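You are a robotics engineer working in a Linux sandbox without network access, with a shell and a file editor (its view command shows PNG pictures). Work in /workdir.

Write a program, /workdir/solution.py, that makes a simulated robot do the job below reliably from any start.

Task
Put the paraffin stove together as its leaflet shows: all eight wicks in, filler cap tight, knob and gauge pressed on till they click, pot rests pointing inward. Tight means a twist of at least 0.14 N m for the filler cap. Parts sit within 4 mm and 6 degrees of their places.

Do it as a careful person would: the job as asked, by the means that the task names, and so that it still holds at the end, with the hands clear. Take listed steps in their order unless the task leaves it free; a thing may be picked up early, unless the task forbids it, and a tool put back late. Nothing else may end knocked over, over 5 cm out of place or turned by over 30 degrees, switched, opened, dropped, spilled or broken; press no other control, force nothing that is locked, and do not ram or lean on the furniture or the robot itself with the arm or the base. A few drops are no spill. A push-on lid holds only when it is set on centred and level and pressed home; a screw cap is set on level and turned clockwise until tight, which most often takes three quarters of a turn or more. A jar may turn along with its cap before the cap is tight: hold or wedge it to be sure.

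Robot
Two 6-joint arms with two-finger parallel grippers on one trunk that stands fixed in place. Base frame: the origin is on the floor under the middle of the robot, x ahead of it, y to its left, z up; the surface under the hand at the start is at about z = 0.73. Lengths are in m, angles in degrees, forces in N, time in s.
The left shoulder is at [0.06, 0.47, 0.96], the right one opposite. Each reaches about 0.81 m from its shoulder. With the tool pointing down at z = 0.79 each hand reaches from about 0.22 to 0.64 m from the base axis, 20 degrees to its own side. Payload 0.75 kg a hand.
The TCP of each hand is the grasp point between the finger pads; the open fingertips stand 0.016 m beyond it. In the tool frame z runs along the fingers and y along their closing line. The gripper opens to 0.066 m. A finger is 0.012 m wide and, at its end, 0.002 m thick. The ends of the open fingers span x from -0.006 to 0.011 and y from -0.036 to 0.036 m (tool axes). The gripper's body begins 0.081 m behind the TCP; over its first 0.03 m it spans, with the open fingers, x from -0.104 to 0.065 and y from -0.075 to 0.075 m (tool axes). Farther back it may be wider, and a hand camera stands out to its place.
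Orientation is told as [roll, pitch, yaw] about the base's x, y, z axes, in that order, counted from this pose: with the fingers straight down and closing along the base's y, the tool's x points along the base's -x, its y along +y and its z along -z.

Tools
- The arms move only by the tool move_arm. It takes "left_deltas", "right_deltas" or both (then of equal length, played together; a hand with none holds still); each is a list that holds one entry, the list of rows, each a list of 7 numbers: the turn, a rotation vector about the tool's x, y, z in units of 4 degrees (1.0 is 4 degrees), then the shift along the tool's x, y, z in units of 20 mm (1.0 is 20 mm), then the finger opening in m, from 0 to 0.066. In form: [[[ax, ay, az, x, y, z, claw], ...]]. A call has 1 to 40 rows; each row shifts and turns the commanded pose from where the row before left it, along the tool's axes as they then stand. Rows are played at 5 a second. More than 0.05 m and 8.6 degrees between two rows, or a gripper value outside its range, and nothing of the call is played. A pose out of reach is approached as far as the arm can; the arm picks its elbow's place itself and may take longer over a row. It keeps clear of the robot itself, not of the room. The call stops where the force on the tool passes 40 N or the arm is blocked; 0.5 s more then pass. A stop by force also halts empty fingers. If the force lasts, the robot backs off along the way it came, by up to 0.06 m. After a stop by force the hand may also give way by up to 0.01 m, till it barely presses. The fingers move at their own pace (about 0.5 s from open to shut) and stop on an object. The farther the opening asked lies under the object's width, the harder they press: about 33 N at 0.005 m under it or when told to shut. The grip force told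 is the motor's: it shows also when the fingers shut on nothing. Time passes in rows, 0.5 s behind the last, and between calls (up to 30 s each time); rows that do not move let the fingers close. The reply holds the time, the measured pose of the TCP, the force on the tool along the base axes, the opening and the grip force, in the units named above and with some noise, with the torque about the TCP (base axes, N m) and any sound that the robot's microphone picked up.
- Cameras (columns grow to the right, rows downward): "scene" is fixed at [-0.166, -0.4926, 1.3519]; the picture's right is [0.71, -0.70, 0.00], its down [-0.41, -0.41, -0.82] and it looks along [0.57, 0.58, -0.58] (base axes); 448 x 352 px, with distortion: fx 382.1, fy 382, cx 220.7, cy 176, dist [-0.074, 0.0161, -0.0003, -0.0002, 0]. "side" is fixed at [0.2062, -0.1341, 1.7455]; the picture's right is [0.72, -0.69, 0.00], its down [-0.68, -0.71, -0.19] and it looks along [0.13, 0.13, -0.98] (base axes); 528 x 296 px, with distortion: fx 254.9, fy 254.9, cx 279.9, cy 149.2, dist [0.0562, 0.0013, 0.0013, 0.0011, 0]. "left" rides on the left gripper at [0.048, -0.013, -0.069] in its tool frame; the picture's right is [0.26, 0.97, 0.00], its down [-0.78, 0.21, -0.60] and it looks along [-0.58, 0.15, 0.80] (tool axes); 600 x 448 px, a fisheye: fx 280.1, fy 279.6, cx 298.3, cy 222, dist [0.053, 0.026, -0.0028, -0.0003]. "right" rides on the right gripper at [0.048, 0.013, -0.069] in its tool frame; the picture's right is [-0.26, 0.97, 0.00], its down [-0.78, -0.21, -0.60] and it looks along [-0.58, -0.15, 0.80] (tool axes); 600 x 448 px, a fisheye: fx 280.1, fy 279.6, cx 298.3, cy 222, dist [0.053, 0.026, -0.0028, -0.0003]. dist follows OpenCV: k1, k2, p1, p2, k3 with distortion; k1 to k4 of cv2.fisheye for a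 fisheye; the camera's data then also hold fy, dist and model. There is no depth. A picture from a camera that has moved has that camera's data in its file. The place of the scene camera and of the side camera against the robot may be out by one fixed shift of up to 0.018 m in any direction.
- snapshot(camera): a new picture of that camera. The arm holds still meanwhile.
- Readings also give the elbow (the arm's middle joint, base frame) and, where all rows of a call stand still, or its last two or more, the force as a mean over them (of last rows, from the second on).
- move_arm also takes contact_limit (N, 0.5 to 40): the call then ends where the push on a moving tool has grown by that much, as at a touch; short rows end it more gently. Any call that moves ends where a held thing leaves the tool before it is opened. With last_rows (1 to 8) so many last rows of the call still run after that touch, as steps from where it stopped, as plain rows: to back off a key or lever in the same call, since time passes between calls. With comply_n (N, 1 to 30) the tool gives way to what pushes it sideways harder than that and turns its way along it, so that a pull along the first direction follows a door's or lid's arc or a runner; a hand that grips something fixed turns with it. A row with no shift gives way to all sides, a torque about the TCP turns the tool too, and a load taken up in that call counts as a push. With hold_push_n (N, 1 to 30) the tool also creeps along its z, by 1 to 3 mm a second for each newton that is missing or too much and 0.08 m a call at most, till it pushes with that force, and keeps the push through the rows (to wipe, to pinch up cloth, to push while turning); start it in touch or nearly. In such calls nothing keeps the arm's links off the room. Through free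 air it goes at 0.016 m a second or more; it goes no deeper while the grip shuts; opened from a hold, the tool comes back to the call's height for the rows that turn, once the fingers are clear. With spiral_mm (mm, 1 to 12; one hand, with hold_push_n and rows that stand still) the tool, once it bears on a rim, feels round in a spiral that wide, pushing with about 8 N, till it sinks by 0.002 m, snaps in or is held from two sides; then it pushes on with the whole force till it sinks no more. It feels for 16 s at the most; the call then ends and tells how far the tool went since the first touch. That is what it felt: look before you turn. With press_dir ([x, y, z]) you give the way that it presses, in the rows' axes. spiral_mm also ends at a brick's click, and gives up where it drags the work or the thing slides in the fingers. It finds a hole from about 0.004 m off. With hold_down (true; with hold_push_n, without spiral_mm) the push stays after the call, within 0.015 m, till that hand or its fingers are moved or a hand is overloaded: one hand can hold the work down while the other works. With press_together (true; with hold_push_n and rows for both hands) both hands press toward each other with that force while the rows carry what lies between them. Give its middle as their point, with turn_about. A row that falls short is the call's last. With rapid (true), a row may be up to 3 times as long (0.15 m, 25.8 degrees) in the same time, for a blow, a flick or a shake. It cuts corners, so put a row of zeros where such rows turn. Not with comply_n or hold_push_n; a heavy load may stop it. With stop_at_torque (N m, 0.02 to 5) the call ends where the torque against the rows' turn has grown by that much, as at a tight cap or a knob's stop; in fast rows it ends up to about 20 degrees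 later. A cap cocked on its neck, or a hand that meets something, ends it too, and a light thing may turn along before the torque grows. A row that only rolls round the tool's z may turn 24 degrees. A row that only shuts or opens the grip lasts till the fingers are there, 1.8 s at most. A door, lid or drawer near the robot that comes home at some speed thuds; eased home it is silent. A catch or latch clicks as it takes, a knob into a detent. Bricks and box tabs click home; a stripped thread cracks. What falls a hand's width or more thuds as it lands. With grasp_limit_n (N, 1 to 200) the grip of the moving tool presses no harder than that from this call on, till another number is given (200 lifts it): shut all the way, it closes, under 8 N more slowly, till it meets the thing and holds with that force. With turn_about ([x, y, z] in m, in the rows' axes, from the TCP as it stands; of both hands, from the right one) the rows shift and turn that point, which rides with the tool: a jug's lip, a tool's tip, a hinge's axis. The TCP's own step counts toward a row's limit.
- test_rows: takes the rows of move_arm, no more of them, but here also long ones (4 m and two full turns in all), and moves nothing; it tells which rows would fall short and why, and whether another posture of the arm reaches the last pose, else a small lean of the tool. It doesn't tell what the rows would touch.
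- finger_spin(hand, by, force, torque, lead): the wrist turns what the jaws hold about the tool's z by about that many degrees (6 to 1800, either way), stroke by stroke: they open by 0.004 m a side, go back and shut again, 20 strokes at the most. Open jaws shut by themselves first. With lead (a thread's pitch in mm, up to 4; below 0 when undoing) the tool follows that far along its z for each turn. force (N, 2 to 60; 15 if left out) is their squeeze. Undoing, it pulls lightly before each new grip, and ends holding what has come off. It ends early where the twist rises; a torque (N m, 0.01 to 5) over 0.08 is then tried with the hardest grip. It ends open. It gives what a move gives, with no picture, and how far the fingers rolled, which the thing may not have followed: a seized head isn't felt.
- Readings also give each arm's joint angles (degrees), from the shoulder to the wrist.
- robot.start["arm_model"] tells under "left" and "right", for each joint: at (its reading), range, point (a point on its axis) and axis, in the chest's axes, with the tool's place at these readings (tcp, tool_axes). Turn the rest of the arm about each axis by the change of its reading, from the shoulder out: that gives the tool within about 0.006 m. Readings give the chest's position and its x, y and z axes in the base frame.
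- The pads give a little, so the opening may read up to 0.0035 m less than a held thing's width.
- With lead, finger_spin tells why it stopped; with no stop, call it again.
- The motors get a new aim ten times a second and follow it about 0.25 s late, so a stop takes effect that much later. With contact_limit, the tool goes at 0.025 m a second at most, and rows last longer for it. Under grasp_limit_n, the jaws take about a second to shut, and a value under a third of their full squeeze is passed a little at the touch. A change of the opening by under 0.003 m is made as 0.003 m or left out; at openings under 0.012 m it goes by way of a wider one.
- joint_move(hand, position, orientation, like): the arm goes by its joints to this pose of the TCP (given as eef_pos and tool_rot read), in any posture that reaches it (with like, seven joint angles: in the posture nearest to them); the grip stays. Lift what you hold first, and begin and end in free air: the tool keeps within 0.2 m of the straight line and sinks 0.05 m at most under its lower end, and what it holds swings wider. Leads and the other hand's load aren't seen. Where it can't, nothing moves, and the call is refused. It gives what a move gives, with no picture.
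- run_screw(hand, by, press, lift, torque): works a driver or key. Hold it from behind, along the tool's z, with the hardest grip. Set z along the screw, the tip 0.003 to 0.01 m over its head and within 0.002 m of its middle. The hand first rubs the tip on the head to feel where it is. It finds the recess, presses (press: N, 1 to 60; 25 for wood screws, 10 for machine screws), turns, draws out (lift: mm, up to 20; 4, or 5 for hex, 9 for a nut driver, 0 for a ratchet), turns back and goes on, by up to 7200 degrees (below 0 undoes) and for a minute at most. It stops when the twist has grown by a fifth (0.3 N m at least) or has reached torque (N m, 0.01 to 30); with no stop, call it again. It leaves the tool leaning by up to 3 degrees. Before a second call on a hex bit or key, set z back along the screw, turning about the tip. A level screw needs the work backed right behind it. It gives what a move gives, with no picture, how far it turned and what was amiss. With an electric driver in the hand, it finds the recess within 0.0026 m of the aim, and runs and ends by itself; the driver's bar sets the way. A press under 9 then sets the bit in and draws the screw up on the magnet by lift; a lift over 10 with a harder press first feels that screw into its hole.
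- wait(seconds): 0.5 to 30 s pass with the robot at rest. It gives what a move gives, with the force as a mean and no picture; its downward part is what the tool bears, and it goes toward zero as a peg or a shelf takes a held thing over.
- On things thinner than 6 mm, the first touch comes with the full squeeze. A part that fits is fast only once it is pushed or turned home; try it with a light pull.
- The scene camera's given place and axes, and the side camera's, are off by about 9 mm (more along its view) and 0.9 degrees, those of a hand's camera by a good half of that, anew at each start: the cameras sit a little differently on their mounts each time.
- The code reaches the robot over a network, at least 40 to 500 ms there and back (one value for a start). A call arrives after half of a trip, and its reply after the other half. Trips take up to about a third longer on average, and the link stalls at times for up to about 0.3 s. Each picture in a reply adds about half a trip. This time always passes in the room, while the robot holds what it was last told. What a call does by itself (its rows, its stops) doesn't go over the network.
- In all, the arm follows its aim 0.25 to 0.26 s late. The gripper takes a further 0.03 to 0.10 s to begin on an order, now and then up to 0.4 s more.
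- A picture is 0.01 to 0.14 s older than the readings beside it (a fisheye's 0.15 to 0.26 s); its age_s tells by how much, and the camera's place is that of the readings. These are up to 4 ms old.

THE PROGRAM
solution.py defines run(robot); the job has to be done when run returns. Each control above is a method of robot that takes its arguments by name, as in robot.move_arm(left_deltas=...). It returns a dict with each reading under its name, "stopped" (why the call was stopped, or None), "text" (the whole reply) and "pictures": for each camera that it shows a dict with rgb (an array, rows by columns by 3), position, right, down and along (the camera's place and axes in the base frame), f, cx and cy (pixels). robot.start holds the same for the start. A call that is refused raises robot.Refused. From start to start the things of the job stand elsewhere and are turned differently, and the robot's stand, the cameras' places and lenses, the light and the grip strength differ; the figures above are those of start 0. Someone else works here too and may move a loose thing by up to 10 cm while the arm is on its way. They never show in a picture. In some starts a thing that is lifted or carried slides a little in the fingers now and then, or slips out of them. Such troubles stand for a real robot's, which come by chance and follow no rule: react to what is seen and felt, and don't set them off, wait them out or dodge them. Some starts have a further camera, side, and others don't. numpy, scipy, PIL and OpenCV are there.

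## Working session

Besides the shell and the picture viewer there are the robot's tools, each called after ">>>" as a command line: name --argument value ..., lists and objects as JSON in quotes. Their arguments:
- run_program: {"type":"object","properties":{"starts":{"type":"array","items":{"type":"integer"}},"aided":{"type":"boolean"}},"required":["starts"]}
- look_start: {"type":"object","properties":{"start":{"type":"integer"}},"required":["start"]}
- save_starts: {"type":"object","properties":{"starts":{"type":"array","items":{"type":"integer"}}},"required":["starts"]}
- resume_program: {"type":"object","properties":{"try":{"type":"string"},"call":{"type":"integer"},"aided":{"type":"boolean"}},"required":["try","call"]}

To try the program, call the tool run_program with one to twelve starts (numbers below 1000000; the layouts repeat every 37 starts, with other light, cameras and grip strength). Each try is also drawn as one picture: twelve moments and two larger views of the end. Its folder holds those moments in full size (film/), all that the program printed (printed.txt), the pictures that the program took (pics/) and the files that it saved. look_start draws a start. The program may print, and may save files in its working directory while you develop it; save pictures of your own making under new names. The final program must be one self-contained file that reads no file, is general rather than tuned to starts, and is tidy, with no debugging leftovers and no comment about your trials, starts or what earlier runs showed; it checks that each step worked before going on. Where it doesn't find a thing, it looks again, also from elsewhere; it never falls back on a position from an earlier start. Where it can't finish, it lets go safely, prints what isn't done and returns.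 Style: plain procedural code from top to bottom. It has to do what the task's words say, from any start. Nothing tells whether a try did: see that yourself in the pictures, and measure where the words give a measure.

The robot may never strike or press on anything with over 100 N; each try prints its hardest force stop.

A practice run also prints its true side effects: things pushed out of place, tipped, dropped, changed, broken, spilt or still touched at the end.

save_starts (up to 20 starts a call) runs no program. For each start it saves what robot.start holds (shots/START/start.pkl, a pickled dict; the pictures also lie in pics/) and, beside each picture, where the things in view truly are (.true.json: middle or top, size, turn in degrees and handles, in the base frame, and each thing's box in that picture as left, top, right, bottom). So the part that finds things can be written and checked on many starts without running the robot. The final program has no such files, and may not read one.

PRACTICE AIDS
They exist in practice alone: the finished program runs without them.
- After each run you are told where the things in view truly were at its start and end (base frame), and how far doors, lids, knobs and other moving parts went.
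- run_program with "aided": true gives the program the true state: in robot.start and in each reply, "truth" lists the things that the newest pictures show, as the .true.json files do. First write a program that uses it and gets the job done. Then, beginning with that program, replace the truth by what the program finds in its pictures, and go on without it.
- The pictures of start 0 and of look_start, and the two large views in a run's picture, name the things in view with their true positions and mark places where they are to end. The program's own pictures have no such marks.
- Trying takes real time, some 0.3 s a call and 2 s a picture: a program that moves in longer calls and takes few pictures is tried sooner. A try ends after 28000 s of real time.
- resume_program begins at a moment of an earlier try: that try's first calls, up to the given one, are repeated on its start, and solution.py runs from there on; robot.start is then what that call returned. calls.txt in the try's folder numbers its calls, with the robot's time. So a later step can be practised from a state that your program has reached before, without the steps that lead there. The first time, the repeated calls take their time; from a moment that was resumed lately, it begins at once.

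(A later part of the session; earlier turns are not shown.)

```bash
cd /workdir; wc -l src/*.py dev/*.py; cat src/10_base.py src/20_camera.py
```

```text
   245 src/10_base.py
   239 src/20_camera.py
   138 src/30_calib.py
   159 src/40_parts.py
   120 src/45_survey.py
   219 src/50_motion.py
    82 src/60_plan.py
   337 src/70_carry.py
   141 src/80_tank.py
   246 src/90_job.py
    39 dev/arm0.py
     4 dev/build.py
    49 dev/cal.py
    31 dev/cam.py
    30 dev/collect.py
    44 dev/env.py
    18 dev/fing1.py
    44 dev/fing2.py
    18 dev/fr1.py
   109 dev/geo1.py
    41 dev/geo2.py
    46 dev/geo3.py
    24 dev/geo4.py
    17 dev/geo5.py
    70 dev/harness.py
    11 dev/hops.py
    28 dev/kin.py
    16 dev/lay.py
    50 dev/lib.py
     1 dev/main.py
     1 dev/main_all.py
    17 dev/mont.py
    20 dev/plot.py
    16 dev/prof.py
    30 dev/refit.py
     9 dev/sh.py
     5 dev/show.py
     5 dev/sub.py
    15 dev/sweep.py
     4 dev/t1.py
    23 dev/t2.py
    12 dev/top.py
     9 dev/vw.py
  2782 total
"""Puts the paraffin stove together with two arms, guided by the hand cameras."""
from types import SimpleNamespace as Record

import cv2
import numpy as np
from scipy import ndimage
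from scipy.linalg import block_diag
from scipy.optimize import least_squares, nnls
from scipy.sparse.csgraph import dijkstra
from scipy.spatial.transform import Rotation

# Lengths are in m and angles in degrees. A pose is a 4 x 4 matrix.
TABLE = 0.73
HANDS = ("left", "right")
SIDE = {"left": -1, "right": 1}
SHOULDER = {"left": np.array([0.06, 0.47, 0.96]), "right": np.array([0.06, -0.47, 0.96])}
DOWN = np.diag([-1.0, 1.0, -1.0])
FLANGE = np.array([[0.0, 0, 1], [0, 1, 0], [-1, 0, 0]])
JOINT_LOW = np.array([-170, -95, 14, -165, 12, -168])
JOINT_HIGH = np.array([170, 68, 170, 165, 121, 168])
STIFFNESS = np.array([4.5, 4.5, 7.0, 1.3, 2.6, 0.25])  # N m for each degree
OPEN = 0.066

arms = {}
world = Record(parts=[], racks={}, holes=[], seats=[], tank=None, back=1.0, clicks=0)


class Trouble(Exception):
    """A step did not work out; its caller may try again."""


# ---------------------------------------------------------------- geometry

def turn(axis, angle):
    c, s = np.cos(np.radians(angle)), np.sin(np.radians(angle))
    if axis == "x":
        return np.array([[1, 0, 0], [0, c, -s], [0, s, c]])
    if axis == "y":
        return np.array([[c, 0, s], [0, 1, 0], [-s, 0, c]])
    return np.array([[c, -s, 0], [s, c, 0], [0, 0, 1]])


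def pose(rotation=np.eye(3), place=(0, 0, 0)):
    result = np.eye(4)
    result[:3, :3], result[:3, 3] = rotation, place
    return result


def inverse(frame):
    return pose(frame[:3, :3].T, -frame[:3, :3].T @ frame[:3, 3])


def apply(frame, points):
    return np.asarray(points) @ frame[:3, :3].T + frame[:3, 3]


def shifted(frame, x=0.0, y=0.0, z=0.0):
    return pose(place=(x, y, z)) @ frame


def from_vector(vector):
    """The pose for a rotation vector in degrees followed by a shift."""
    return pose(Rotation.from_rotvec(vector[:3], degrees=True).as_matrix(), vector[3:])


def pivoted(frame, axes, point):
    """A pose turned, in its own frame, about one of its points."""
    return frame @ pose(axes, point - axes @ np.asarray(point, float))


def to_vector(frame):
    return np.r_[Rotation.from_matrix(frame[:3, :3]).as_rotvec(degrees=True), frame[:3, 3]]


def length(vector):
    return np.linalg.norm(vector, axis=-1)


def unit(vector):
    return vector / (length(vector)[..., None] + 1e-12)


def heading(vector):
    return np.degrees(np.arctan2(vector[1], vector[0]))


def wrap(angle, period=360):
    return (angle + period / 2) % period - period / 2


def leaning(bearing, lean, roll=0.0):
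    """Tool axes with the fingers tipped from straight down toward a bearing."""
    return turn("z", bearing) @ turn("y", -lean) @ DOWN @ turn("z", roll)


# ---------------------------------------------------------------- the arms

def linkage(hand, joints):
    """The tool's pose, and a point and the axis of each joint."""
    side, shoulder = SIDE[hand], SHOULDER[hand]
    upper = turn("z", side * joints[0]) @ turn("y", joints[1])
    elbow = shoulder + upper @ [0.06, 0, 0.3]
    lower = upper @ turn("y", joints[2] - 90)
    wrist = elbow + 0.3 * lower[:, 0]
    bent = lower @ turn("x", side * joints[3]) @ turn("y", joints[4])
    tool = pose(bent @ turn("x", side * joints[5]) @ FLANGE, wrist + 0.2 * bent[:, 0])
    axes = [[0, 0, side], upper[:, 1], upper[:, 1], side * lower[:, 0], bent[:, 1], side * bent[:, 0]]
    return tool, np.array([shoulder, shoulder, elbow, wrist, wrist, wrist]), np.array(axes)


def solve_joints(hand, tool):
    """The elbow-up joint angles for a tool pose, or None where the arm is too short."""
    side = SIDE[hand]
    wrist = tool[:3, 3] - 0.2 * tool[:3, 2] - SHOULDER[hand]
    upper, lower, span = np.hypot(0.06, 0.3), 0.3, length(wrist)
    if not 0.05 < span < upper + lower:
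        return None
    rise = np.arcsin(wrist[2] / span)
    up = np.degrees(rise + np.arccos((upper ** 2 + span ** 2 - lower ** 2) / (2 * upper * span)))
    fore = np.degrees(rise - np.arccos((lower ** 2 + span ** 2 - upper ** 2) / (2 * lower * span)))
    lift = 90 - up - np.degrees(np.arctan(0.2))
    rest = (turn("z", heading(wrist)) @ turn("y", -fore)).T @ tool[:3, :3] @ FLANGE.T
    swing, bend, roll = np.degrees([np.arctan2(rest[1, 0], -rest[2, 0]), np.arccos(np.clip(rest[0, 0], -1, 1)),
                                    np.arctan2(rest[0, 1], rest[0, 2])])
    return np.array([side * heading(wrist), lift, 90 - lift - fore, side * swing, bend, side * roll])


def true_tool(hand, joints):
    """Where the tool really is at these readings of the joints."""
    arm = arms[hand]
    return shifted(linkage(hand, joints + arm.offset)[0], *arm.shift)


def tool_now(hand):
    return true_tool(hand, arms[hand].joints)


def joints_for(hand, tool):
    """The readings at which the tool really is at this pose, or None where it is out of reach."""
    arm = arms[hand]
    joints = solve_joints(hand, shifted(tool, *-arm.shift))
    if joints is None:
        return None
    joints = joints - arm.offset
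    return joints if np.all((JOINT_LOW < joints) & (joints < JOINT_HIGH)) else None


def take_readings(reply):
    world.clicks += "heard: snap" in reply.get("text", "")
    for hand, arm in arms.items():
        axes = Rotation.from_euler("xyz", reply[hand + "_tool_rot"], degrees=True).as_matrix() @ DOWN
        arm.joints = solve_joints(hand, pose(axes, reply[hand + "_eef_pos"]))
        arm.width = reply[hand + "_grip_width"]
        arm.force = np.array(reply[hand + "_wrist_force"])


def set_up_arms(robot):
    world.robot = robot
    for hand in HANDS:
        side = SIDE[hand]
        axes = np.array([[-0.256 * side, 0.9667, 0], [-0.776, -0.2056 * side, -0.5963], [-0.5764, -0.1526 * side, 0.8027]])
        mount = pose(Rotation.from_matrix(axes.T).as_matrix(), [0.048, 0.013 * side, -0.069])
        arms[hand] = Record(offset=np.zeros(6), shift=np.zeros(3), mount=mount, grey=np.full(3, 150.0), grip=OPEN, load=None,
                            lag=np.array([[-0.13, -2.55, -0.35, -0.2, -0.1, -0.3], [0.1, -0.5, 0.0, 0.15, 0.05, -0.2]]))
    take_readings(robot.start)
    for hand in HANDS:
        anchor(hand)


def anchor(hand):
    """Makes the commanded pose known exactly, by an absolute move to where the tool is."""
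    arm = arms[hand]
    arm.aim, tool = arm.joints, linkage(hand, arm.joints)[0]
    angles = Rotation.from_matrix(tool[:3, :3] @ DOWN).as_euler("xyz", degrees=True)
    try:
        take_readings(world.robot.joint_move(hand=hand, position=tool[:3, 3].tolist(), orientation=angles.tolist(),
                                             like=np.insert(arm.joints, 2, 0).tolist()))
    except world.robot.Refused as refusal:
        LOG("   anchor refused", refusal)  #dev
        pass
    LOG("   anchor", arm.joints - arm.aim)  #dev


def send(hand, aims, grip=None, **options):
    """Plays a list of commanded joint angles, one row each, and returns the last reply."""
    arm = arms[hand]
    arm.grip = arm.grip if grip is None else float(np.clip(grip, 0, OPEN))
    frames = [linkage(hand, joints)[0] for joints in [arm.aim, *aims]]
    rows = [(to_vector(inverse(a) @ b) / [4, 4, 4, 0.02, 0.02, 0.02]).tolist() + [arm.grip]
            for a, b in zip(frames, frames[1:])]
    arm.aim = aims[-1]
    for first in range(0, len(rows), 40):
        reply = world.robot.move_arm(**{hand + "_deltas": [rows[first:first + 40]]}, **options)
        take_readings(reply)
        if reply["stopped"]:
            anchor(hand)
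            break
    return reply


def in_rows(hand, start, corners, step=0.035, angle=7.0):
    """Cuts a path of joint angles into steps that fit into a row."""
    aims = []
    for end in corners:
        frames = [linkage(hand, start + (end - start) * share)[0] for share in np.linspace(0, 1, 6)]
        moves = np.array([to_vector(inverse(a) @ b) for a, b in zip(frames, frames[1:])])
        count = int(np.ceil(5 * max(length(moves[:, :3]).max() / angle, length(moves[:, 3:]).max() / step, 0.1)))
        aims += [start + (end - start) * k / count for k in range(1, count + 1)]
        start = end
    return aims


def joint_lags(hand, joints):
    """How far each joint stays behind its command when it turns backward and forward."""
    reach = length(linkage(hand, joints)[1][3, :2] - SHOULDER[hand][:2])
    return arms[hand].lag + np.outer([-5.0, -2.5], [0, reach - 0.48, 0, 0, 0, 0])


def follow(hand, corners, step=0.035, grip=None, free=True, **options):
    """Moves through these joint angles, leading each joint by its friction; free moves refine that lead."""
    arm = arms[hand]
    path = in_rows(hand, arm.joints, corners, step)
    aims, way = [], np.zeros(6)
    for before, joints in zip([arm.joints] + path, path):
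        change = joints - before
        way = np.where(np.abs(change) * len(path) > [0.02, 0.06, 0.05, 0.1, 0.1, 0.3], np.sign(change), way)
        back, forth = joint_lags(hand, joints)
        aims.append(joints + (forth + back) / 2 + way * (forth - back) / 2)
    aims += [aims[-1] + [0, 0, 0, 0, 0, 1.6]] * free + [aims[-1]] * 3
    reply = send(hand, in_rows(hand, arm.aim, aims, min(2 * step, 0.048), 8.4), grip, **options)
    if free and reply["stopped"]:
        raise Trouble("the %s arm was stopped: %s" % (hand, reply["stopped"]))
    if free:
        arm.lag += np.clip(0.45 * (path[-1] - arm.joints), -0.3, 0.3) * [way < 0, way > 0]
    return reply


def creep(hand, change):
    """Turns the joints a little further, so gently that they do not overshoot."""
    return send(hand, [arms[hand].aim + change * share for share in (0.25, 0.6, 0.9, 1, 1)])


def set_grip(hand, opening, **options):
    return send(hand, [arms[hand].aim] * 3, opening, **options)


# ---------------------------------------------------------------- pictures

# Colours as lightness, log(red / green) and log(green / blue), against the burner plate's grey.
TINTS = {"brass": ((-0.1, 0.22, 0.85), (2.0, 0.2, 0.38)), "green": ((-0.3, -0.45, 0.2), (1.0, 0.26, 0.25)),
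         "red": ((-0.15, 0.85, 0.08), (1.0, 0.4, 0.3)), "white": ((0.45, 0.03, 0.06), (0.4, 0.1, 0.12)),
         "black": ((-0.6, 0.02, -0.03), (0.5, 0.13, 0.16)), "soot": ((-0.75, 0.09, 0.05), (0.4, 0.16, 0.2)),
         "steel": ((-0.28, 0.08, 0.08), (0.5, 0.16, 0.24)), "orange": ((0.2, 0.45, 0.35), (0.7, 0.28, 0.3))}
# Which way the colour changes on crossing an edge into the thing; "any" takes every change.
STEPS = {"any": (0, 0, 0), "dark": (-1, 0, 0), "light": (1, 0, 0), "brass": (0, 0.4, 0.9), "red": (0, 1, 0),
         "white": (0.7, -0.5, -0.5)}

# A finger's corners in mm: across, out from its pad, and along the tool.
FINGER = np.array([[-2.3, 0, 16], [8.5, 0, 16], [8.5, 2.2, 16], [-2.3, 2.2, 16], [16.7, 4, -25], [16.7, 20, -25],
                   [-16, 4, -25], [-16, 20, -25], [-26, 7, -54], [-26, 24, -54], [19, 6, -40], [19, 25, -40]])
KNUCKLE = np.array([[x, out, z] for out in (6, 30) for x, z in ((19, -37), (28, -48), (29, -58), (19, -64), (-18, -62))])
FINGER_LINES = [((-1.56, 0, 14), (-24.25, 6.33, -48), (-1, 0, 0), 24, 7),
                ((8.88, 2.65, 14), (16.66, 19.82, -25), (0, 1, 0.4), 20, -99),
                ((0, -0.18, 15.42), (7, -0.22, 15.38), (0, 0, 1), 4, 15),
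                ((5, 6.27, -56.28), (14, 6.25, -56.28), (0, 0, 1), 6, 38),
                ((7.8, 4.76, -30), (10.07, 5.96, -42), (-1, 0, 0), 6, 38)]


def on_finger(points, width, side):
    return (np.asarray(points) / 1000 + [0, width / 2, 0]) * [1, side, 1]


def project(view, points):
    """Pixels of points given in the camera's frame."""
    radius = length(points[..., :2]) + 1e-12
    angle = np.arctan2(radius, points[..., 2])
    scale = angle * (1 + sum(float(k) * (angle * angle) ** n for n, k in enumerate(view.dist, 1))) / radius
    return view.centre + view.focal * points[..., :2] * scale[..., None]


def pixels_of(view, points):
    return project(view, apply(inverse(view.camera), points))


def sample(image, pixels):
    """The image's values at pixels of any array shape; zero outside of it."""
    flat = pixels.reshape(-1, 2).astype(np.float32)
    rows = np.resize(flat, (len(flat) // 1000 + 1, 1000, 2))
    values = cv2.remap(image, rows[..., 0], rows[..., 1], cv2.INTER_LINEAR)
    return values.reshape(-1, *image.shape[2:])[:len(flat)].reshape(pixels.shape[:-1] + image.shape[2:])


def filled(view, corners):
    """Which pixels a convex body with these corners covers."""
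    between = corners[:, None, None] + np.linspace(0, 0.5, 5)[:, None] * (corners[None, :, None] - corners[:, None, None])
    pixels = pixels_of(view, between.reshape(-1, 3))
    mask = np.zeros(view.rgb.shape[:2], np.uint8)
    return cv2.fillConvexPoly(mask, cv2.convexHull(pixels.round().astype(np.int32)), 1)


def refresh(view):
    """Brings a view up to date with the calibration: its place, its colours and what the fingers leave free."""
    arm = arms[view.hand]
    view.tool = true_tool(view.hand, view.joints)
    view.camera = view.tool @ arm.mount
    rgb = view.rgb.astype(np.float32) / arm.grey.astype(np.float32)
    channels = np.float32([[1 / 3, 1, 0], [1 / 3, -1, 1], [1 / 3, 0, -1]])
    view.shades, view.colour = rgb @ channels, np.log(rgb + 0.07) @ channels
    rows, columns = np.indices(view.rgb.shape[:2])
    hidden = np.hypot(columns - view.centre[0], rows - view.centre[1]) > 326
    hidden[[0, -1]] = hidden[:, [0, -1]] = True
    for side in (-1, 1):
        for corners in (FINGER, KNUCKLE):
            hidden |= filled(view, apply(view.tool, on_finger(corners, view.width, side))) > 0
    view.free = 1 - cv2.dilate(hidden.astype(np.float32), np.ones((5, 5)))
    return view


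def as_view(hand, picture):
    arm = arms[hand]
    return refresh(Record(hand=hand, rgb=picture["rgb"], joints=arm.joints, width=arm.width, dist=picture["dist"],
                          focal=np.array([picture["f"], picture["fy"]]), centre=np.array([picture["cx"], picture["cy"]])))


def snap(hand):
    return as_view(hand, world.robot.snapshot(camera=hand)["pictures"][hand])


def likeness(colour, tint):
    """From 0 to 1, how much each pixel looks like a tint, given by its name or by its middle and spread."""
    middle, spread = TINTS[tint] if isinstance(tint, str) else tint
    return 1 / (1 + (((colour - np.float32(middle)) / np.float32(spread)) ** 2).sum(axis=-1) ** 2)


# ---------------------------------------------------------------- fitting outlines to pictures
# An outline has a row for each point on an edge: place, direction along, direction outward, colour step.

def arc(middle, radius, step, count, first=0.0, last=360.0, outward=1):
    angles = np.radians(first + (last - first) * (np.arange(count) + 0.5) / count)
    out = np.stack([np.cos(angles), np.sin(angles), 0 * angles], axis=1)
    return np.hstack([middle + radius * out, out @ turn("z", 90).T, outward * out, np.tile(STEPS[step], (count, 1))])


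def line(start, end, outward, step, count):
    start, end = np.asarray(start, float), np.asarray(end, float)
    places = start + np.outer((np.arange(count) + 0.5) / count, end - start)
    return np.hstack([places, np.tile([*unit(end - start), *outward, *STEPS[step]], (count, 1))])


def edge_strengths(view, to_camera, outline, reach):
    """For each point: its pixel, its normal, and how strong an edge there is at offsets along that normal."""
    pixels, along, out = (project(view, apply(to_camera, outline[:, :3] + 1e-4 * step))
                          for step in (0, outline[:, 3:6], outline[:, 6:9]))
    along = unit(along - pixels)
    normals = along[:, ::-1] * [1, -1]
    normals *= np.sign(((out - pixels) * normals).sum(axis=1))[:, None]
    offsets = np.arange(-reach - 2, reach + 2.01, 0.25)
    spots = pixels[:, None] + offsets[:, None] * normals[:, None]
    profile = sum(sample(view.shades, spots + k * along[:, None]) for k in (-1, 0, 1)) / 3
    slope = -4 * ndimage.gaussian_filter1d(profile, 2.5, axis=1, order=1)
    steps = outline[:, None, 9:]
    strength = np.where(steps.any(axis=2), (slope * steps).sum(axis=2), length(slope))
    seen = ndimage.minimum_filter1d(sample(view.free, spots), 9, axis=1) > 0.5
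    return pixels, normals, offsets[8:-8], (strength * seen)[:, 8:-8], seen[:, len(offsets) // 2]


def edge_misses(view, to_camera, outline, reach, near):
    """How far each visible point lies from the strongest edge by it, and how that changes with its pose.

    The unit is a pixel, or for points nearer than near what a pixel would cover there.
    """
    pixels, normals, offsets, strength, seen = edge_strengths(view, to_camera, outline, reach)
    best = np.clip((strength * (1 - 0.4 * (offsets / reach) ** 2)).argmax(axis=1), 1, len(offsets) - 2)
    before, peak, after = (strength[np.arange(len(best)), best + k] for k in (-1, 0, 1))
    found = (peak > 0.018) & (peak > 0.97 * np.maximum(before, after))
    misses = offsets[best] + np.clip(0.125 * (before - after) / np.minimum(before - 2 * peak + after, -1e-9), -0.3, 0.3)
    nudges = np.diag([0.01] * 3 + [1e-5] * 3)
    slopes = [((project(view, apply(to_camera @ from_vector(nudge), outline[:, :3])) - pixels) * normals).sum(axis=1)
              / nudge.sum() for nudge in nudges]
    scale = np.maximum(near / length(apply(to_camera, outline[:, :3])), 1)
    return (misses / scale)[found], (slopes / scale).T[found], np.count_nonzero(seen | found)


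def fit_outline(views, outline_from, guess, spread, reaches=(6, 5, 4, 3, 2, 1.5), start=None, pivot=(0, 0, 0), rough=False):
    """The pose near the guess at which a thing's outline lies on the edges in these views.

    spread gives the doubt about the guess: three turns about the pivot and three shifts, along the thing's own axes.
    A rough outline may be a little too large or too small, and is trusted less where the camera is near.
    Returns the pose, the share of the visible points that lie on an edge, their number and what they tell.
    """
    lever = np.eye(6)
    lever[3:, :3] = np.radians(np.cross(np.eye(3), pivot)).T
    frame, prior = guess if start is None else start, block_diag(lever.T @ np.diag(1 / np.square(spread)) @ lever, 3 if rough else 1e6)
    for reach in reaches:
        found = []
        for view in views:
            to_camera = inverse(view.camera) @ frame
            found.append(edge_misses(view, to_camera, outline_from(inverse(to_camera)[:3, 3], view), reach, 0.17 * rough))
        misses, slopes = (np.concatenate([each[k] for each in found]) for k in (0, 1))
        slopes, gone, change = np.c_[slopes, np.ones(len(slopes))], np.r_[to_vector(inverse(guess) @ frame), 0], np.zeros(7)
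        for width in (1.0, 0.5, 0.3, 0.2, 0.2, 0.2):
            weights = 4 / (1 + ((misses - slopes @ change) / (width * reach)) ** 2)
            told = slopes.T @ (slopes * weights[:, None])
            change = np.linalg.solve(told + prior, slopes.T @ (weights * misses) - prior @ gone)
        frame = frame @ from_vector(change[:6])
    count = np.count_nonzero(np.abs(misses - slopes @ change) < 0.7)
    return Record(pose=frame, share=count / max(sum(each[2] for each in found), 1), count=count, told=told[:6, :6])


def best_of(views, outline_from, frames):
    """Of several poses, the one whose outline lies on the strongest edges."""
    totals = np.zeros(len(frames))
    for view in views:
        outline = outline_from(apply(inverse(frames[len(frames) // 2]), view.camera[:3, 3]), view)
        to_cameras = inverse(view.camera) @ np.array(frames)
        pixels, out = (project(view, np.einsum("fij,pj->fpi", to_cameras[:, :3, :3], outline[:, :3] + 1e-4 * step)
                               + to_cameras[:, None, :3, 3]) for step in (0, outline[:, 6:9]))
        soft, across = cv2.GaussianBlur(view.shades, (0, 0), 1.2), 2.5 * unit(out - pixels)
        change = sample(soft, pixels - across) - sample(soft, pixels + across)
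        steps = outline[:, 9:]
        strength = np.where(steps.any(axis=1), (change * steps).sum(axis=2), length(change))
        totals += (np.clip(strength, 0, 0.4) * sample(view.free, pixels)).sum(axis=1)
    return frames[totals.argmax()]


def grid(*axes):
    return np.stack(np.meshgrid(*axes, indexing="ij"), axis=-1).reshape(-1, len(axes))


# ---------------------------------------------------------------- searching level planes

CELL = 0.002


def axes_round(middle, half):
    return [np.arange(m - h, m + h, CELL) for m, h in zip(middle[:2], np.broadcast_to(half, 2))]


def from_above(view, image, xs, ys, height):
    """An image of a view laid out on a level plane, and how well the view sees each spot: best from straight above."""
    spots = apply(inverse(view.camera), grid(xs, ys, [height]).reshape(len(xs), len(ys), 3)).astype(np.float32)
    pixels = project(view, spots)
    steep = np.float32(view.camera[2, 3] - height) / length(spots)
    return sample(image, pixels), sample(view.free, pixels) * ((steep > 0.53) & (spots[..., 2] > 0)) * steep ** 4


def stamp(spots, radius):
    """A filter kernel that takes the mean over discs round these spots."""
    size = int(np.ceil((np.abs(spots[:, :2]).max() + radius) / CELL))
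    cells = grid(*[np.arange(-size, size + 1) * CELL] * 2)
    inside = np.clip((radius - length(cells[:, None] - spots[:, :2]).min(axis=1)) / CELL + 0.5, 0, 1)
    return (inside / inside.sum()).reshape(2 * size + 1, -1).astype(np.float32)


def filtered(image, kernel):
    return cv2.filter2D(image.astype(np.float32), -1, kernel.astype(np.float32), borderType=cv2.BORDER_CONSTANT)


def peaks(match, xs, ys, count=1):
    """The highest peaks of a map, each with its place on the table."""
    rows, columns = np.nonzero(match == ndimage.maximum_filter(match, 7))
    return [(match[rows[k], columns[k]], np.array([xs[rows[k]], ys[columns[k]], TABLE]))
            for k in np.argsort(-match[rows, columns])[:count]]


def ring_match(views, xs, ys, radius, height):
    """How well the edges in these views agree on a level circle round each spot of a plane."""
    edges, seen = 0, 0.2
    for view in views:
        shades, free = from_above(view, view.shades, xs, ys, height)
        slope = np.gradient(shades, axis=0) + 1j * np.gradient(shades, axis=1)
        doubled = (slope ** 2).sum(axis=2)
        edges, seen = edges + free * doubled / (np.abs(doubled) + 0.004), seen + free
    steps = np.arange(-round(radius / CELL) - 1, round(radius / CELL) + 2) * CELL
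    spots = steps[:, None] + 1j * steps
    ring = np.clip(1 - np.abs(np.abs(spots) - radius) / CELL, 0, 1)
    ring = ring * np.exp(2j * np.angle(spots)) / ring.sum()
    return filtered(edges.real / seen, ring.real) + filtered(edges.imag / seen, ring.imag)


def mean_likeness(views, tint, xs, ys, height):
    """How much each spot of a plane looks like a tint in all the views that see it."""
    maps, seen = np.array([from_above(view, likeness(view.colour, tint), xs, ys, height) for view in views]).swapaxes(0, 1)
    return ((np.sqrt(np.maximum(maps, 0)) * seen).sum(axis=0) / (seen.sum(axis=0) + 0.1)) ** 2
```

```bash
cd /workdir; cat src/30_calib.py src/40_parts.py
```

```text
# ---------------------------------------------------------------- the tank
# Its frame has the origin on the table under its middle.

TUBES = [0.034 * turn("z", 22.5 + 45 * k)[:, 0] + [0, 0, 0.1] for k in range(8)]
SOCKETS = [0.084 * turn("z", 90 * k)[:, 0] + [0, 0, 0.095] for k in range(4)]
NECK = np.array([0.068, -0.068, 0.070])
KNOB_SPINDLE = np.array([-0.068, -0.068, 0.068])
GAUGE_SPINDLE = np.array([0.068, 0.068, 0.068])
DECK, PLATE, RIM = 0.056, 0.0923, 0.099


def at_height(point, height):
    return np.array([point[0], point[1], height])


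def behind(points, eye, radius, bottom, top, bore=0.0):
    """Which points an upright cylinder or tube round the origin hides from the eye."""
    rays = eye - points
    first, last = (np.clip((level - points[:, 2]) / np.maximum(rays[:, 2], 1e-6), 0, 1) for level in (bottom, top))
    nearest = np.clip(-(points * rays)[:, :2].sum(axis=1) / (length(rays[:, :2]) ** 2 + 1e-12), first, last)
    radii = [length((points + share[:, None] * rays)[:, :2]) for share in (nearest, first, last)]
    return (last > first) & (radii[0] < radius) & (np.maximum(*radii[1:]) >= bore)


def tank_outline(eye, view):
    """The edges of the tank that show from a place in its frame."""
    facing = heading(eye)
    hidden = np.degrees(np.arccos(min(1, 0.066 / length(eye[:2])))) + 6
    edges = [arc([0, 0, 0.0981], 0.0643, "any", 60, facing + hidden, facing + 360 - hidden),
             arc([0, 0, 0.0993], 0.0193, "light", 12, facing + 110, facing + 250), arc(at_height(NECK, 0.0696), 0.0093, "dark", 20),
             arc(at_height(KNOB_SPINDLE, 0.0556), 0.017, "red", 24), arc(at_height(GAUGE_SPINDLE, 0.0556), 0.017, "light", 24)]
    edges += [arc(at_height(tube, 0.0982), 0.0043, "dark", 12) for tube in TUBES]
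    for socket in SOCKETS:
        for k in range(4):
            out, along = turn("z", 90 * k).T[:2]
            edges.append(line(socket + 0.0057 * out - 0.004 * along, socket + 0.0057 * out + 0.004 * along, out, "dark", 4))
    outline = np.concatenate(edges)
    return outline[~behind(outline[:, :3], eye, 0.063, 0.088, RIM) | (outline[:, 2] > 0.09)]


def spot_tubes(view, middle, half):
    """How well the ring of brass tubes shows in a view within half of a place, and its rough pose."""
    xs, ys = axes_round(middle, half + 0.045)
    brass, seen = from_above(view, likeness(view.colour, "brass"), xs, ys, TABLE + 0.097)
    brass, found = brass * (seen > 0), []
    for yaw in range(0, 45, 5):
        ring = np.array(TUBES) @ turn("z", yaw).T
        match = filtered(brass, stamp(ring, 0.007)) - filtered(brass, stamp(ring @ turn("z", 22.5), 0.004))
        score, place = peaks(match, xs, ys)[0]
        found.append((score, pose(turn("z", yaw), place)))
    return max(found, key=lambda each: each[0])


def redness(view, tank):
    disc = arc(at_height(KNOB_SPINDLE, DECK), 0.012, "red", 24)[:, :3]
    return sample(likeness(view.colour, "red"), pixels_of(view, apply(tank, disc))).mean()


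def sight_tank(views, middle, half):
    """Notes in each view that shows the bare tank how it stands against the camera; returns these views."""
    spotted = [(view, frame) for view in views for score, frame in [spot_tubes(view, middle, half)] if score > 0.25]
    if not spotted:
        return []

    def turned(frame, yaw):
        return frame @ pose(turn("z", 45 * round((yaw - heading(frame[:, 0])) / 45)))

    yaw = max(range(0, 360, 15), key=lambda yaw: sum(redness(view, turned(frame, yaw)) for view, frame in spotted))
    return [view for view, frame in spotted if measure_tank(view, turned(frame, yaw), [5, 5, 5, 0.01, 0.01, 0.015])]


def measure_tank(view, guess, spread):
    fit = fit_outline([view], tank_outline, guess, spread)
    view.sight = Record(pose=inverse(view.camera) @ fit.pose, told=fit.told)
    view.fit = fit  #dev
    return fit.share > 0.6 and fit.count > 100


# ---------------------------------------------------------------- calibration

def finger_outline(eye, view):
    edges = []
    for side in (-1, 1):
        for start, end, outward, count, least in FINGER_LINES:
            if 1000 * (view.width / 2 - side * eye[1]) > least:
                edges.append(line(*on_finger([start, end], view.width, side), np.multiply(outward, [1, side, 1]), "dark", count))
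    return np.concatenate(edges)


def fit_fingers(hand, views):
    """Finds how the camera sits on the hand from the outline of the fingers; tells whether that worked."""
    arm = arms[hand]
    for view in views:
        view.camera, view.free = arm.mount, np.ones_like(view.free)
    steps = np.arange(-0.018, 0.0181, 0.002)
    start = best_of(views, finger_outline, [pose(place=shift) for shift in grid(steps, steps, steps)])
    fit = fit_outline(views, finger_outline, np.eye(4), [0.8] * 3 + [0.007] * 3, (10, 8, 6, 4, 3, 2, 1.5), start)
    if fit.share > 0.6:
        arm.mount = inverse(fit.pose) @ arm.mount
        arm.fingers = Record(pose=inverse(arm.mount), told=fit.told)
    return fit.share > 0.6


def whitened(sight, predicted, floor):
    """The miss between a measured pose and a predicted one, in units of what the measurement can tell."""
    doubt = 4 * np.linalg.inv(sight.told) + np.diag(np.square(floor))
    return np.linalg.solve(np.linalg.cholesky(doubt), to_vector(inverse(sight.pose) @ predicted))


def adjust_arms(views):
    """Finds each arm's joint offsets, its place and its camera's mount from sights of the tank. Returns their misses."""
    mounts = {hand: inverse(arm.fingers.pose) for hand, arm in arms.items()}
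    spread = [1, 0.5, 0.5, 2.5, 3, 4, 0.006, 0.006, 0.006]

    def misses(values):
        world.tank = pose(turn("z", values[0]), [*values[1:3], TABLE])
        rest = []
        for (hand, arm), part in zip(arms.items(), values[3:].reshape(2, 15)):
            arm.offset, arm.shift, arm.mount = part[:6], part[6:9], from_vector(part[9:]) @ mounts[hand]
            rest += [part[:9] / spread, whitened(arm.fingers, inverse(arm.mount), [0.15] * 3 + [0.0002] * 3)]
        sights = [whitened(view.sight, inverse(true_tool(view.hand, view.joints) @ arms[view.hand].mount) @ world.tank,
                           [0.08] * 3 + [0.00015] * 3) for view in views]
        return np.concatenate(sights + rest)

    first = views[-1].camera @ views[-1].sight.pose
    values = np.r_[heading(first[:, 0]), first[:2, 3], np.zeros(30)]
    scale = np.r_[1, 0.005, 0.005, np.tile(np.r_[spread, [0.3] * 3, [0.001] * 3], 2)]
    for loss in ("soft_l1", "cauchy"):
        values = least_squares(misses, values, x_scale=scale, loss=loss, f_scale=2, max_nfev=25).x
    return length(misses(values)[:6 * len(views)].reshape(-1, 6))


def plate_grey(views):
    """The colour of the tank's grey plate to a camera."""
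    ring = apply(world.tank, arc([0, 0, PLATE], 0.049, "any", 60)[:, :3])
    return np.median([colour for view in views for pixels in [pixels_of(view, ring)]
                      for colour in sample(view.rgb, pixels)[sample(view.free, pixels) > 0.5]], axis=0)


# ---------------------------------------------------------------- the parts
# A part's frame has the origin under its middle; a pot rest's is under its post, with x along its bar.
# Rings are the level circles that show as edges: radius, height, colour step and which side of them shows.

SHAPES = {
    "cap": Record(radius=0.0163, height=0.017, hollow=False, tint="black", side="any",
                  rings=[(0.0163, 0.017, "any", "far"), (0.0163, 0, "any", "near")]),
    "gauge": Record(radius=0.013, height=0.022, hollow=False, tint="white", side="any",
                    rings=[(0.0086, 0.022, "dark", "all"), (0.013, 0.021, "light", "far")]),
    "knob": Record(radius=0.014, height=0.021, hollow=False, tint="red", side="red",
                   rings=[(0.014, 0.021, "red", "far"), (0.014, 0, "red", "near")]),
    "wick": Record(radius=0.0037, height=0.062, hollow=False, tint="white", side="white",
                   rings=[(0.0036, 0.0616, "any", "far"), (0.0036, 0.0004, "any", "near")]),
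    "inner sleeve": Record(radius=0.0255, height=0.074, hollow=True, tint="steel", side="any",
                           rings=[(0.023, 0.0735, "dark", "all"), (0.0254, 0.0735, "light", "far"), (0.0254, 0, "dark", "near"),
                                  (0.023, 0, "any", "far")]),
    "outer sleeve": Record(radius=0.0443, height=0.068, hollow=True, tint="soot", side="dark",
                           rings=[(0.0421, 0.0668, "dark", "all"), (0.0443, 0.0668, "any", "far"), (0.0443, 0, "dark", "near"),
                                  (0.0421, 0, "light", "far")]),
    "heat shield": Record(radius=0.0605, height=0.088, hollow=True, tint="white", side="any",
                          rings=[(0.058, 0.087, "dark", "all"), (0.0605, 0.087, "light", "far"), (0.0605, 0, "any", "near"),
                                 (0.058, 0, "any", "far")]),
    "flame spreader": Record(radius=0.029, height=0.0115, hollow=False, tint="brass", side=None,
                             rings=[(0.029, 0.0115, "brass", "all")])}
POST = np.array([[-0.0046, -0.0046, 0], [0.0046, 0.0046, 0.148]])
BAR = np.array([[0.0046, -0.0046, 0.138], [0.05, 0.0046, 0.148]])
RACKS = {"wick": Record(holes=grid([-0.018, 0.018], [-0.054, -0.018, 0.018, 0.054], [0.006]), depth=0.02, rise=0.062, tilt=0),
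         "pot rest": Record(holes=grid([0.0008], [-0.063, -0.021, 0.021, 0.063], [0.016]), depth=0.028, rise=0.03, tilt=3.3)}


def height_of(kind):
    return BAR[1, 2] if kind == "pot rest" else SHAPES[kind].height


def radius_of(kind):
    return BAR[1, 0] if kind == "pot rest" else SHAPES[kind].radius


def seeing(views, point, count=3):
    """The views that have a point in their free part and look at it most steeply."""
    views = [view for view in views if apply(inverse(view.camera), point)[2] > 0
             and sample(view.free, pixels_of(view, point[None]))[0] > 0.5]
    return sorted(views, key=lambda view: unit(point - view.camera[:3, 3])[2])[:count]


def colour_at(views, points):
    """The median colour of these points in the views that see them."""
    colours = [sample(view.colour, pixels)[sample(view.free, pixels) > 0.5]
               for view in views for pixels in [pixels_of(view, points)]]
    colours = np.concatenate(colours + [np.zeros((0, 3))])
    return np.median(colours, axis=0) if len(colours) else np.full(3, 9.0)


def round_outline(kind):
    """A function that gives the edges of a round part as they show from a place in its frame."""
    shape = SHAPES[kind]

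    def outline_from(eye, view):
        facing, half = heading(eye), np.degrees(np.arccos(min(1, shape.radius / length(eye[:2]))))
        spans = {"all": (0, 360), "far": (facing + half, facing + 360 - half), "near": (facing - half, facing + half)}
        edges = [arc([0, 0, height], radius, step, int((16 + 800 * radius) * np.ptp(spans[part]) / 360), *spans[part])
                 for radius, height, step, part in shape.rings]
        for out in [turn("z", facing + way * half)[:, 0] for way in (-1, 1) if shape.side and half > 20]:
            edges.append(line(shape.radius * out, shape.radius * out + [0, 0, shape.height], out, shape.side, int(250 * shape.height)))
        outline = np.concatenate(edges)
        return outline[(length(outline[:, :2]) > shape.radius - 0.001) | (outline[:, 2] > 0.001)
                       | ~behind(outline[:, :3], eye, 1, shape.height - 0.001, shape.height, shape.radius - 0.004)]

    return outline_from


def looks_like(kind, views, frame):
    shape = SHAPES[kind]
    radius, height = (shape.radius - 0.001, shape.height - 0.012) if shape.hollow else (0.82 * shape.radius, shape.height)
    score = likeness(colour_at(views, apply(frame, arc([0, 0, height], radius, "any", 16)[:, :3])), shape.tint)
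    if kind == "gauge":
        score = min(score, likeness(colour_at(views, apply(frame, [[0, 0, height]])), "orange"))
    return score


def spot_round(kind, views, middle, half):
    """The rough pose of a round part that stands on the table within half of a place, or None."""
    shape = SHAPES[kind]
    xs, ys = axes_round(middle, np.add(half, shape.radius + 0.005))
    found = []
    for match, place in peaks(ring_match(views, xs, ys, shape.radius, TABLE + shape.height), xs, ys, 6):
        colour = looks_like(kind, seeing(views, place + [0, 0, shape.height]), pose(place=place))
        if match > 0.3 and colour > 0.3:
            found.append((match * np.sqrt(colour), pose(place=place)))
    return max(found, key=lambda each: each[0])[1] if found else None


def spot_pattern(image, xs, ys, spots, gaps, radius, yaws):
    """How well and where a map is high at the spots of a pattern and low at its gaps."""
    found = []
    for yaw in yaws:
        axes = turn("z", yaw)
        match, place = peaks(filtered(image, stamp(spots @ axes.T, radius)) - filtered(image, stamp(gaps @ axes.T, radius)), xs, ys)[0]
        found.append((match, pose(axes, place)))
    return max(found, key=lambda each: each[0])


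def spot_rack(kind, views, middle, half, yaws, holes):
    """How well and where the tops of the wicks or pot rests in these holes of their rack show."""
    xs, ys = axes_round(middle, np.add(half, 0.1))
    if kind == "wick":
        white = mean_likeness(views, "white", xs, ys, TABLE + 0.066)
        gaps = np.concatenate([holes + shift for shift in grid([-0.012, 0.012], [-0.012, 0.012], [0])])
        return spot_pattern(white, xs, ys, holes, gaps, 0.004, yaws)
    black = mean_likeness(views, "black", xs, ys, TABLE + 0.16)
    bars = np.concatenate([holes + [x, 0, 0] for x in np.arange(0.009, 0.054, 0.004)])
    gaps = np.concatenate([bars + [0, y, 0] for y in (-0.016, 0.016)] + [holes + [x, 0, 0] for x in (-0.006, 0.068)])
    return spot_pattern(black, xs, ys, bars, gaps, 0.005, yaws)


def spot_tank(views, middle, half, yaws):
    """How well and where the tank's green deck shows, whatever stands on it."""
    xs, ys = axes_round(middle, np.add(half, 0.1))
    border = np.concatenate([arc(corner, 0.045, "any", 7, heading(corner) - 45, heading(corner) + 45)
                             for corner in grid([-0.057, 0.057], [-0.057, 0.057], [0])]
                            + [line(*np.array([[0.102, -0.057, 0], [0.102, 0.057, 0]]) @ turn("z", yaw).T, turn("z", yaw)[:, 0], "any", 11)
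                               for yaw in range(0, 360, 90)])
    inside, outside = (border[:, :3] + way * border[:, 6:9] for way in (-0.009, 0.012))
    return spot_pattern(mean_likeness(views, "green", xs, ys, TABLE + 0.04), xs, ys, inside, outside, 0.007, yaws)


def box_outline(eye, low, high):
    """The edges of a box that show against what lies behind it, and those of its lighter top."""
    edges, bounds = [], np.array([low, high])
    for along, a, b in ((0, 1, 2), (1, 2, 0), (2, 0, 1)):
        for i, j in ((0, 0), (0, 1), (1, 0), (1, 1)):
            ends, out = bounds.copy(), np.zeros(3)
            ends[:, a], ends[:, b], out[[a, b]] = bounds[i, a], bounds[j, b], [i - 0.5, j - 0.5]
            faces, count = np.count_nonzero((eye - ends[0]) * out > 0), 4 + int(250 * (high[along] - low[along]))
            if faces == 1:
                edges.append(line(*ends, unit(out), "any", count))
            elif faces == 2 and out[2] > 0:
                edges.append(line(*ends, unit(out * [1, 1, 0]), "light", count))
    return np.concatenate(edges)


def through_box(points, eye, low, high):
    """Which points lie on a ray from the eye that passes through a box."""
    shares = (np.array([low, high])[:, None] - eye) / (points - eye + 1e-12)
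    return shares.min(axis=0).max(axis=1) < np.minimum(shares.max(axis=0).min(axis=1), 1)


def rest_outline(sunk):
    """A function that gives the edges of a pot rest whose post is hidden up to a height."""
    def outline_from(eye, view):
        post = POST + [[0, 0, sunk], [0, 0, 0]]
        edges = [box_outline(eye, *post), box_outline(eye, *BAR)]
        outline = np.concatenate([part[~through_box(part[:, :3] + 3e-4 * part[:, 6:9], eye, *other)]
                                  for part, other in zip(edges, (BAR, post))])
        return outline[(outline[:, 2] > sunk) | (sunk == 0)]

    return outline_from
```

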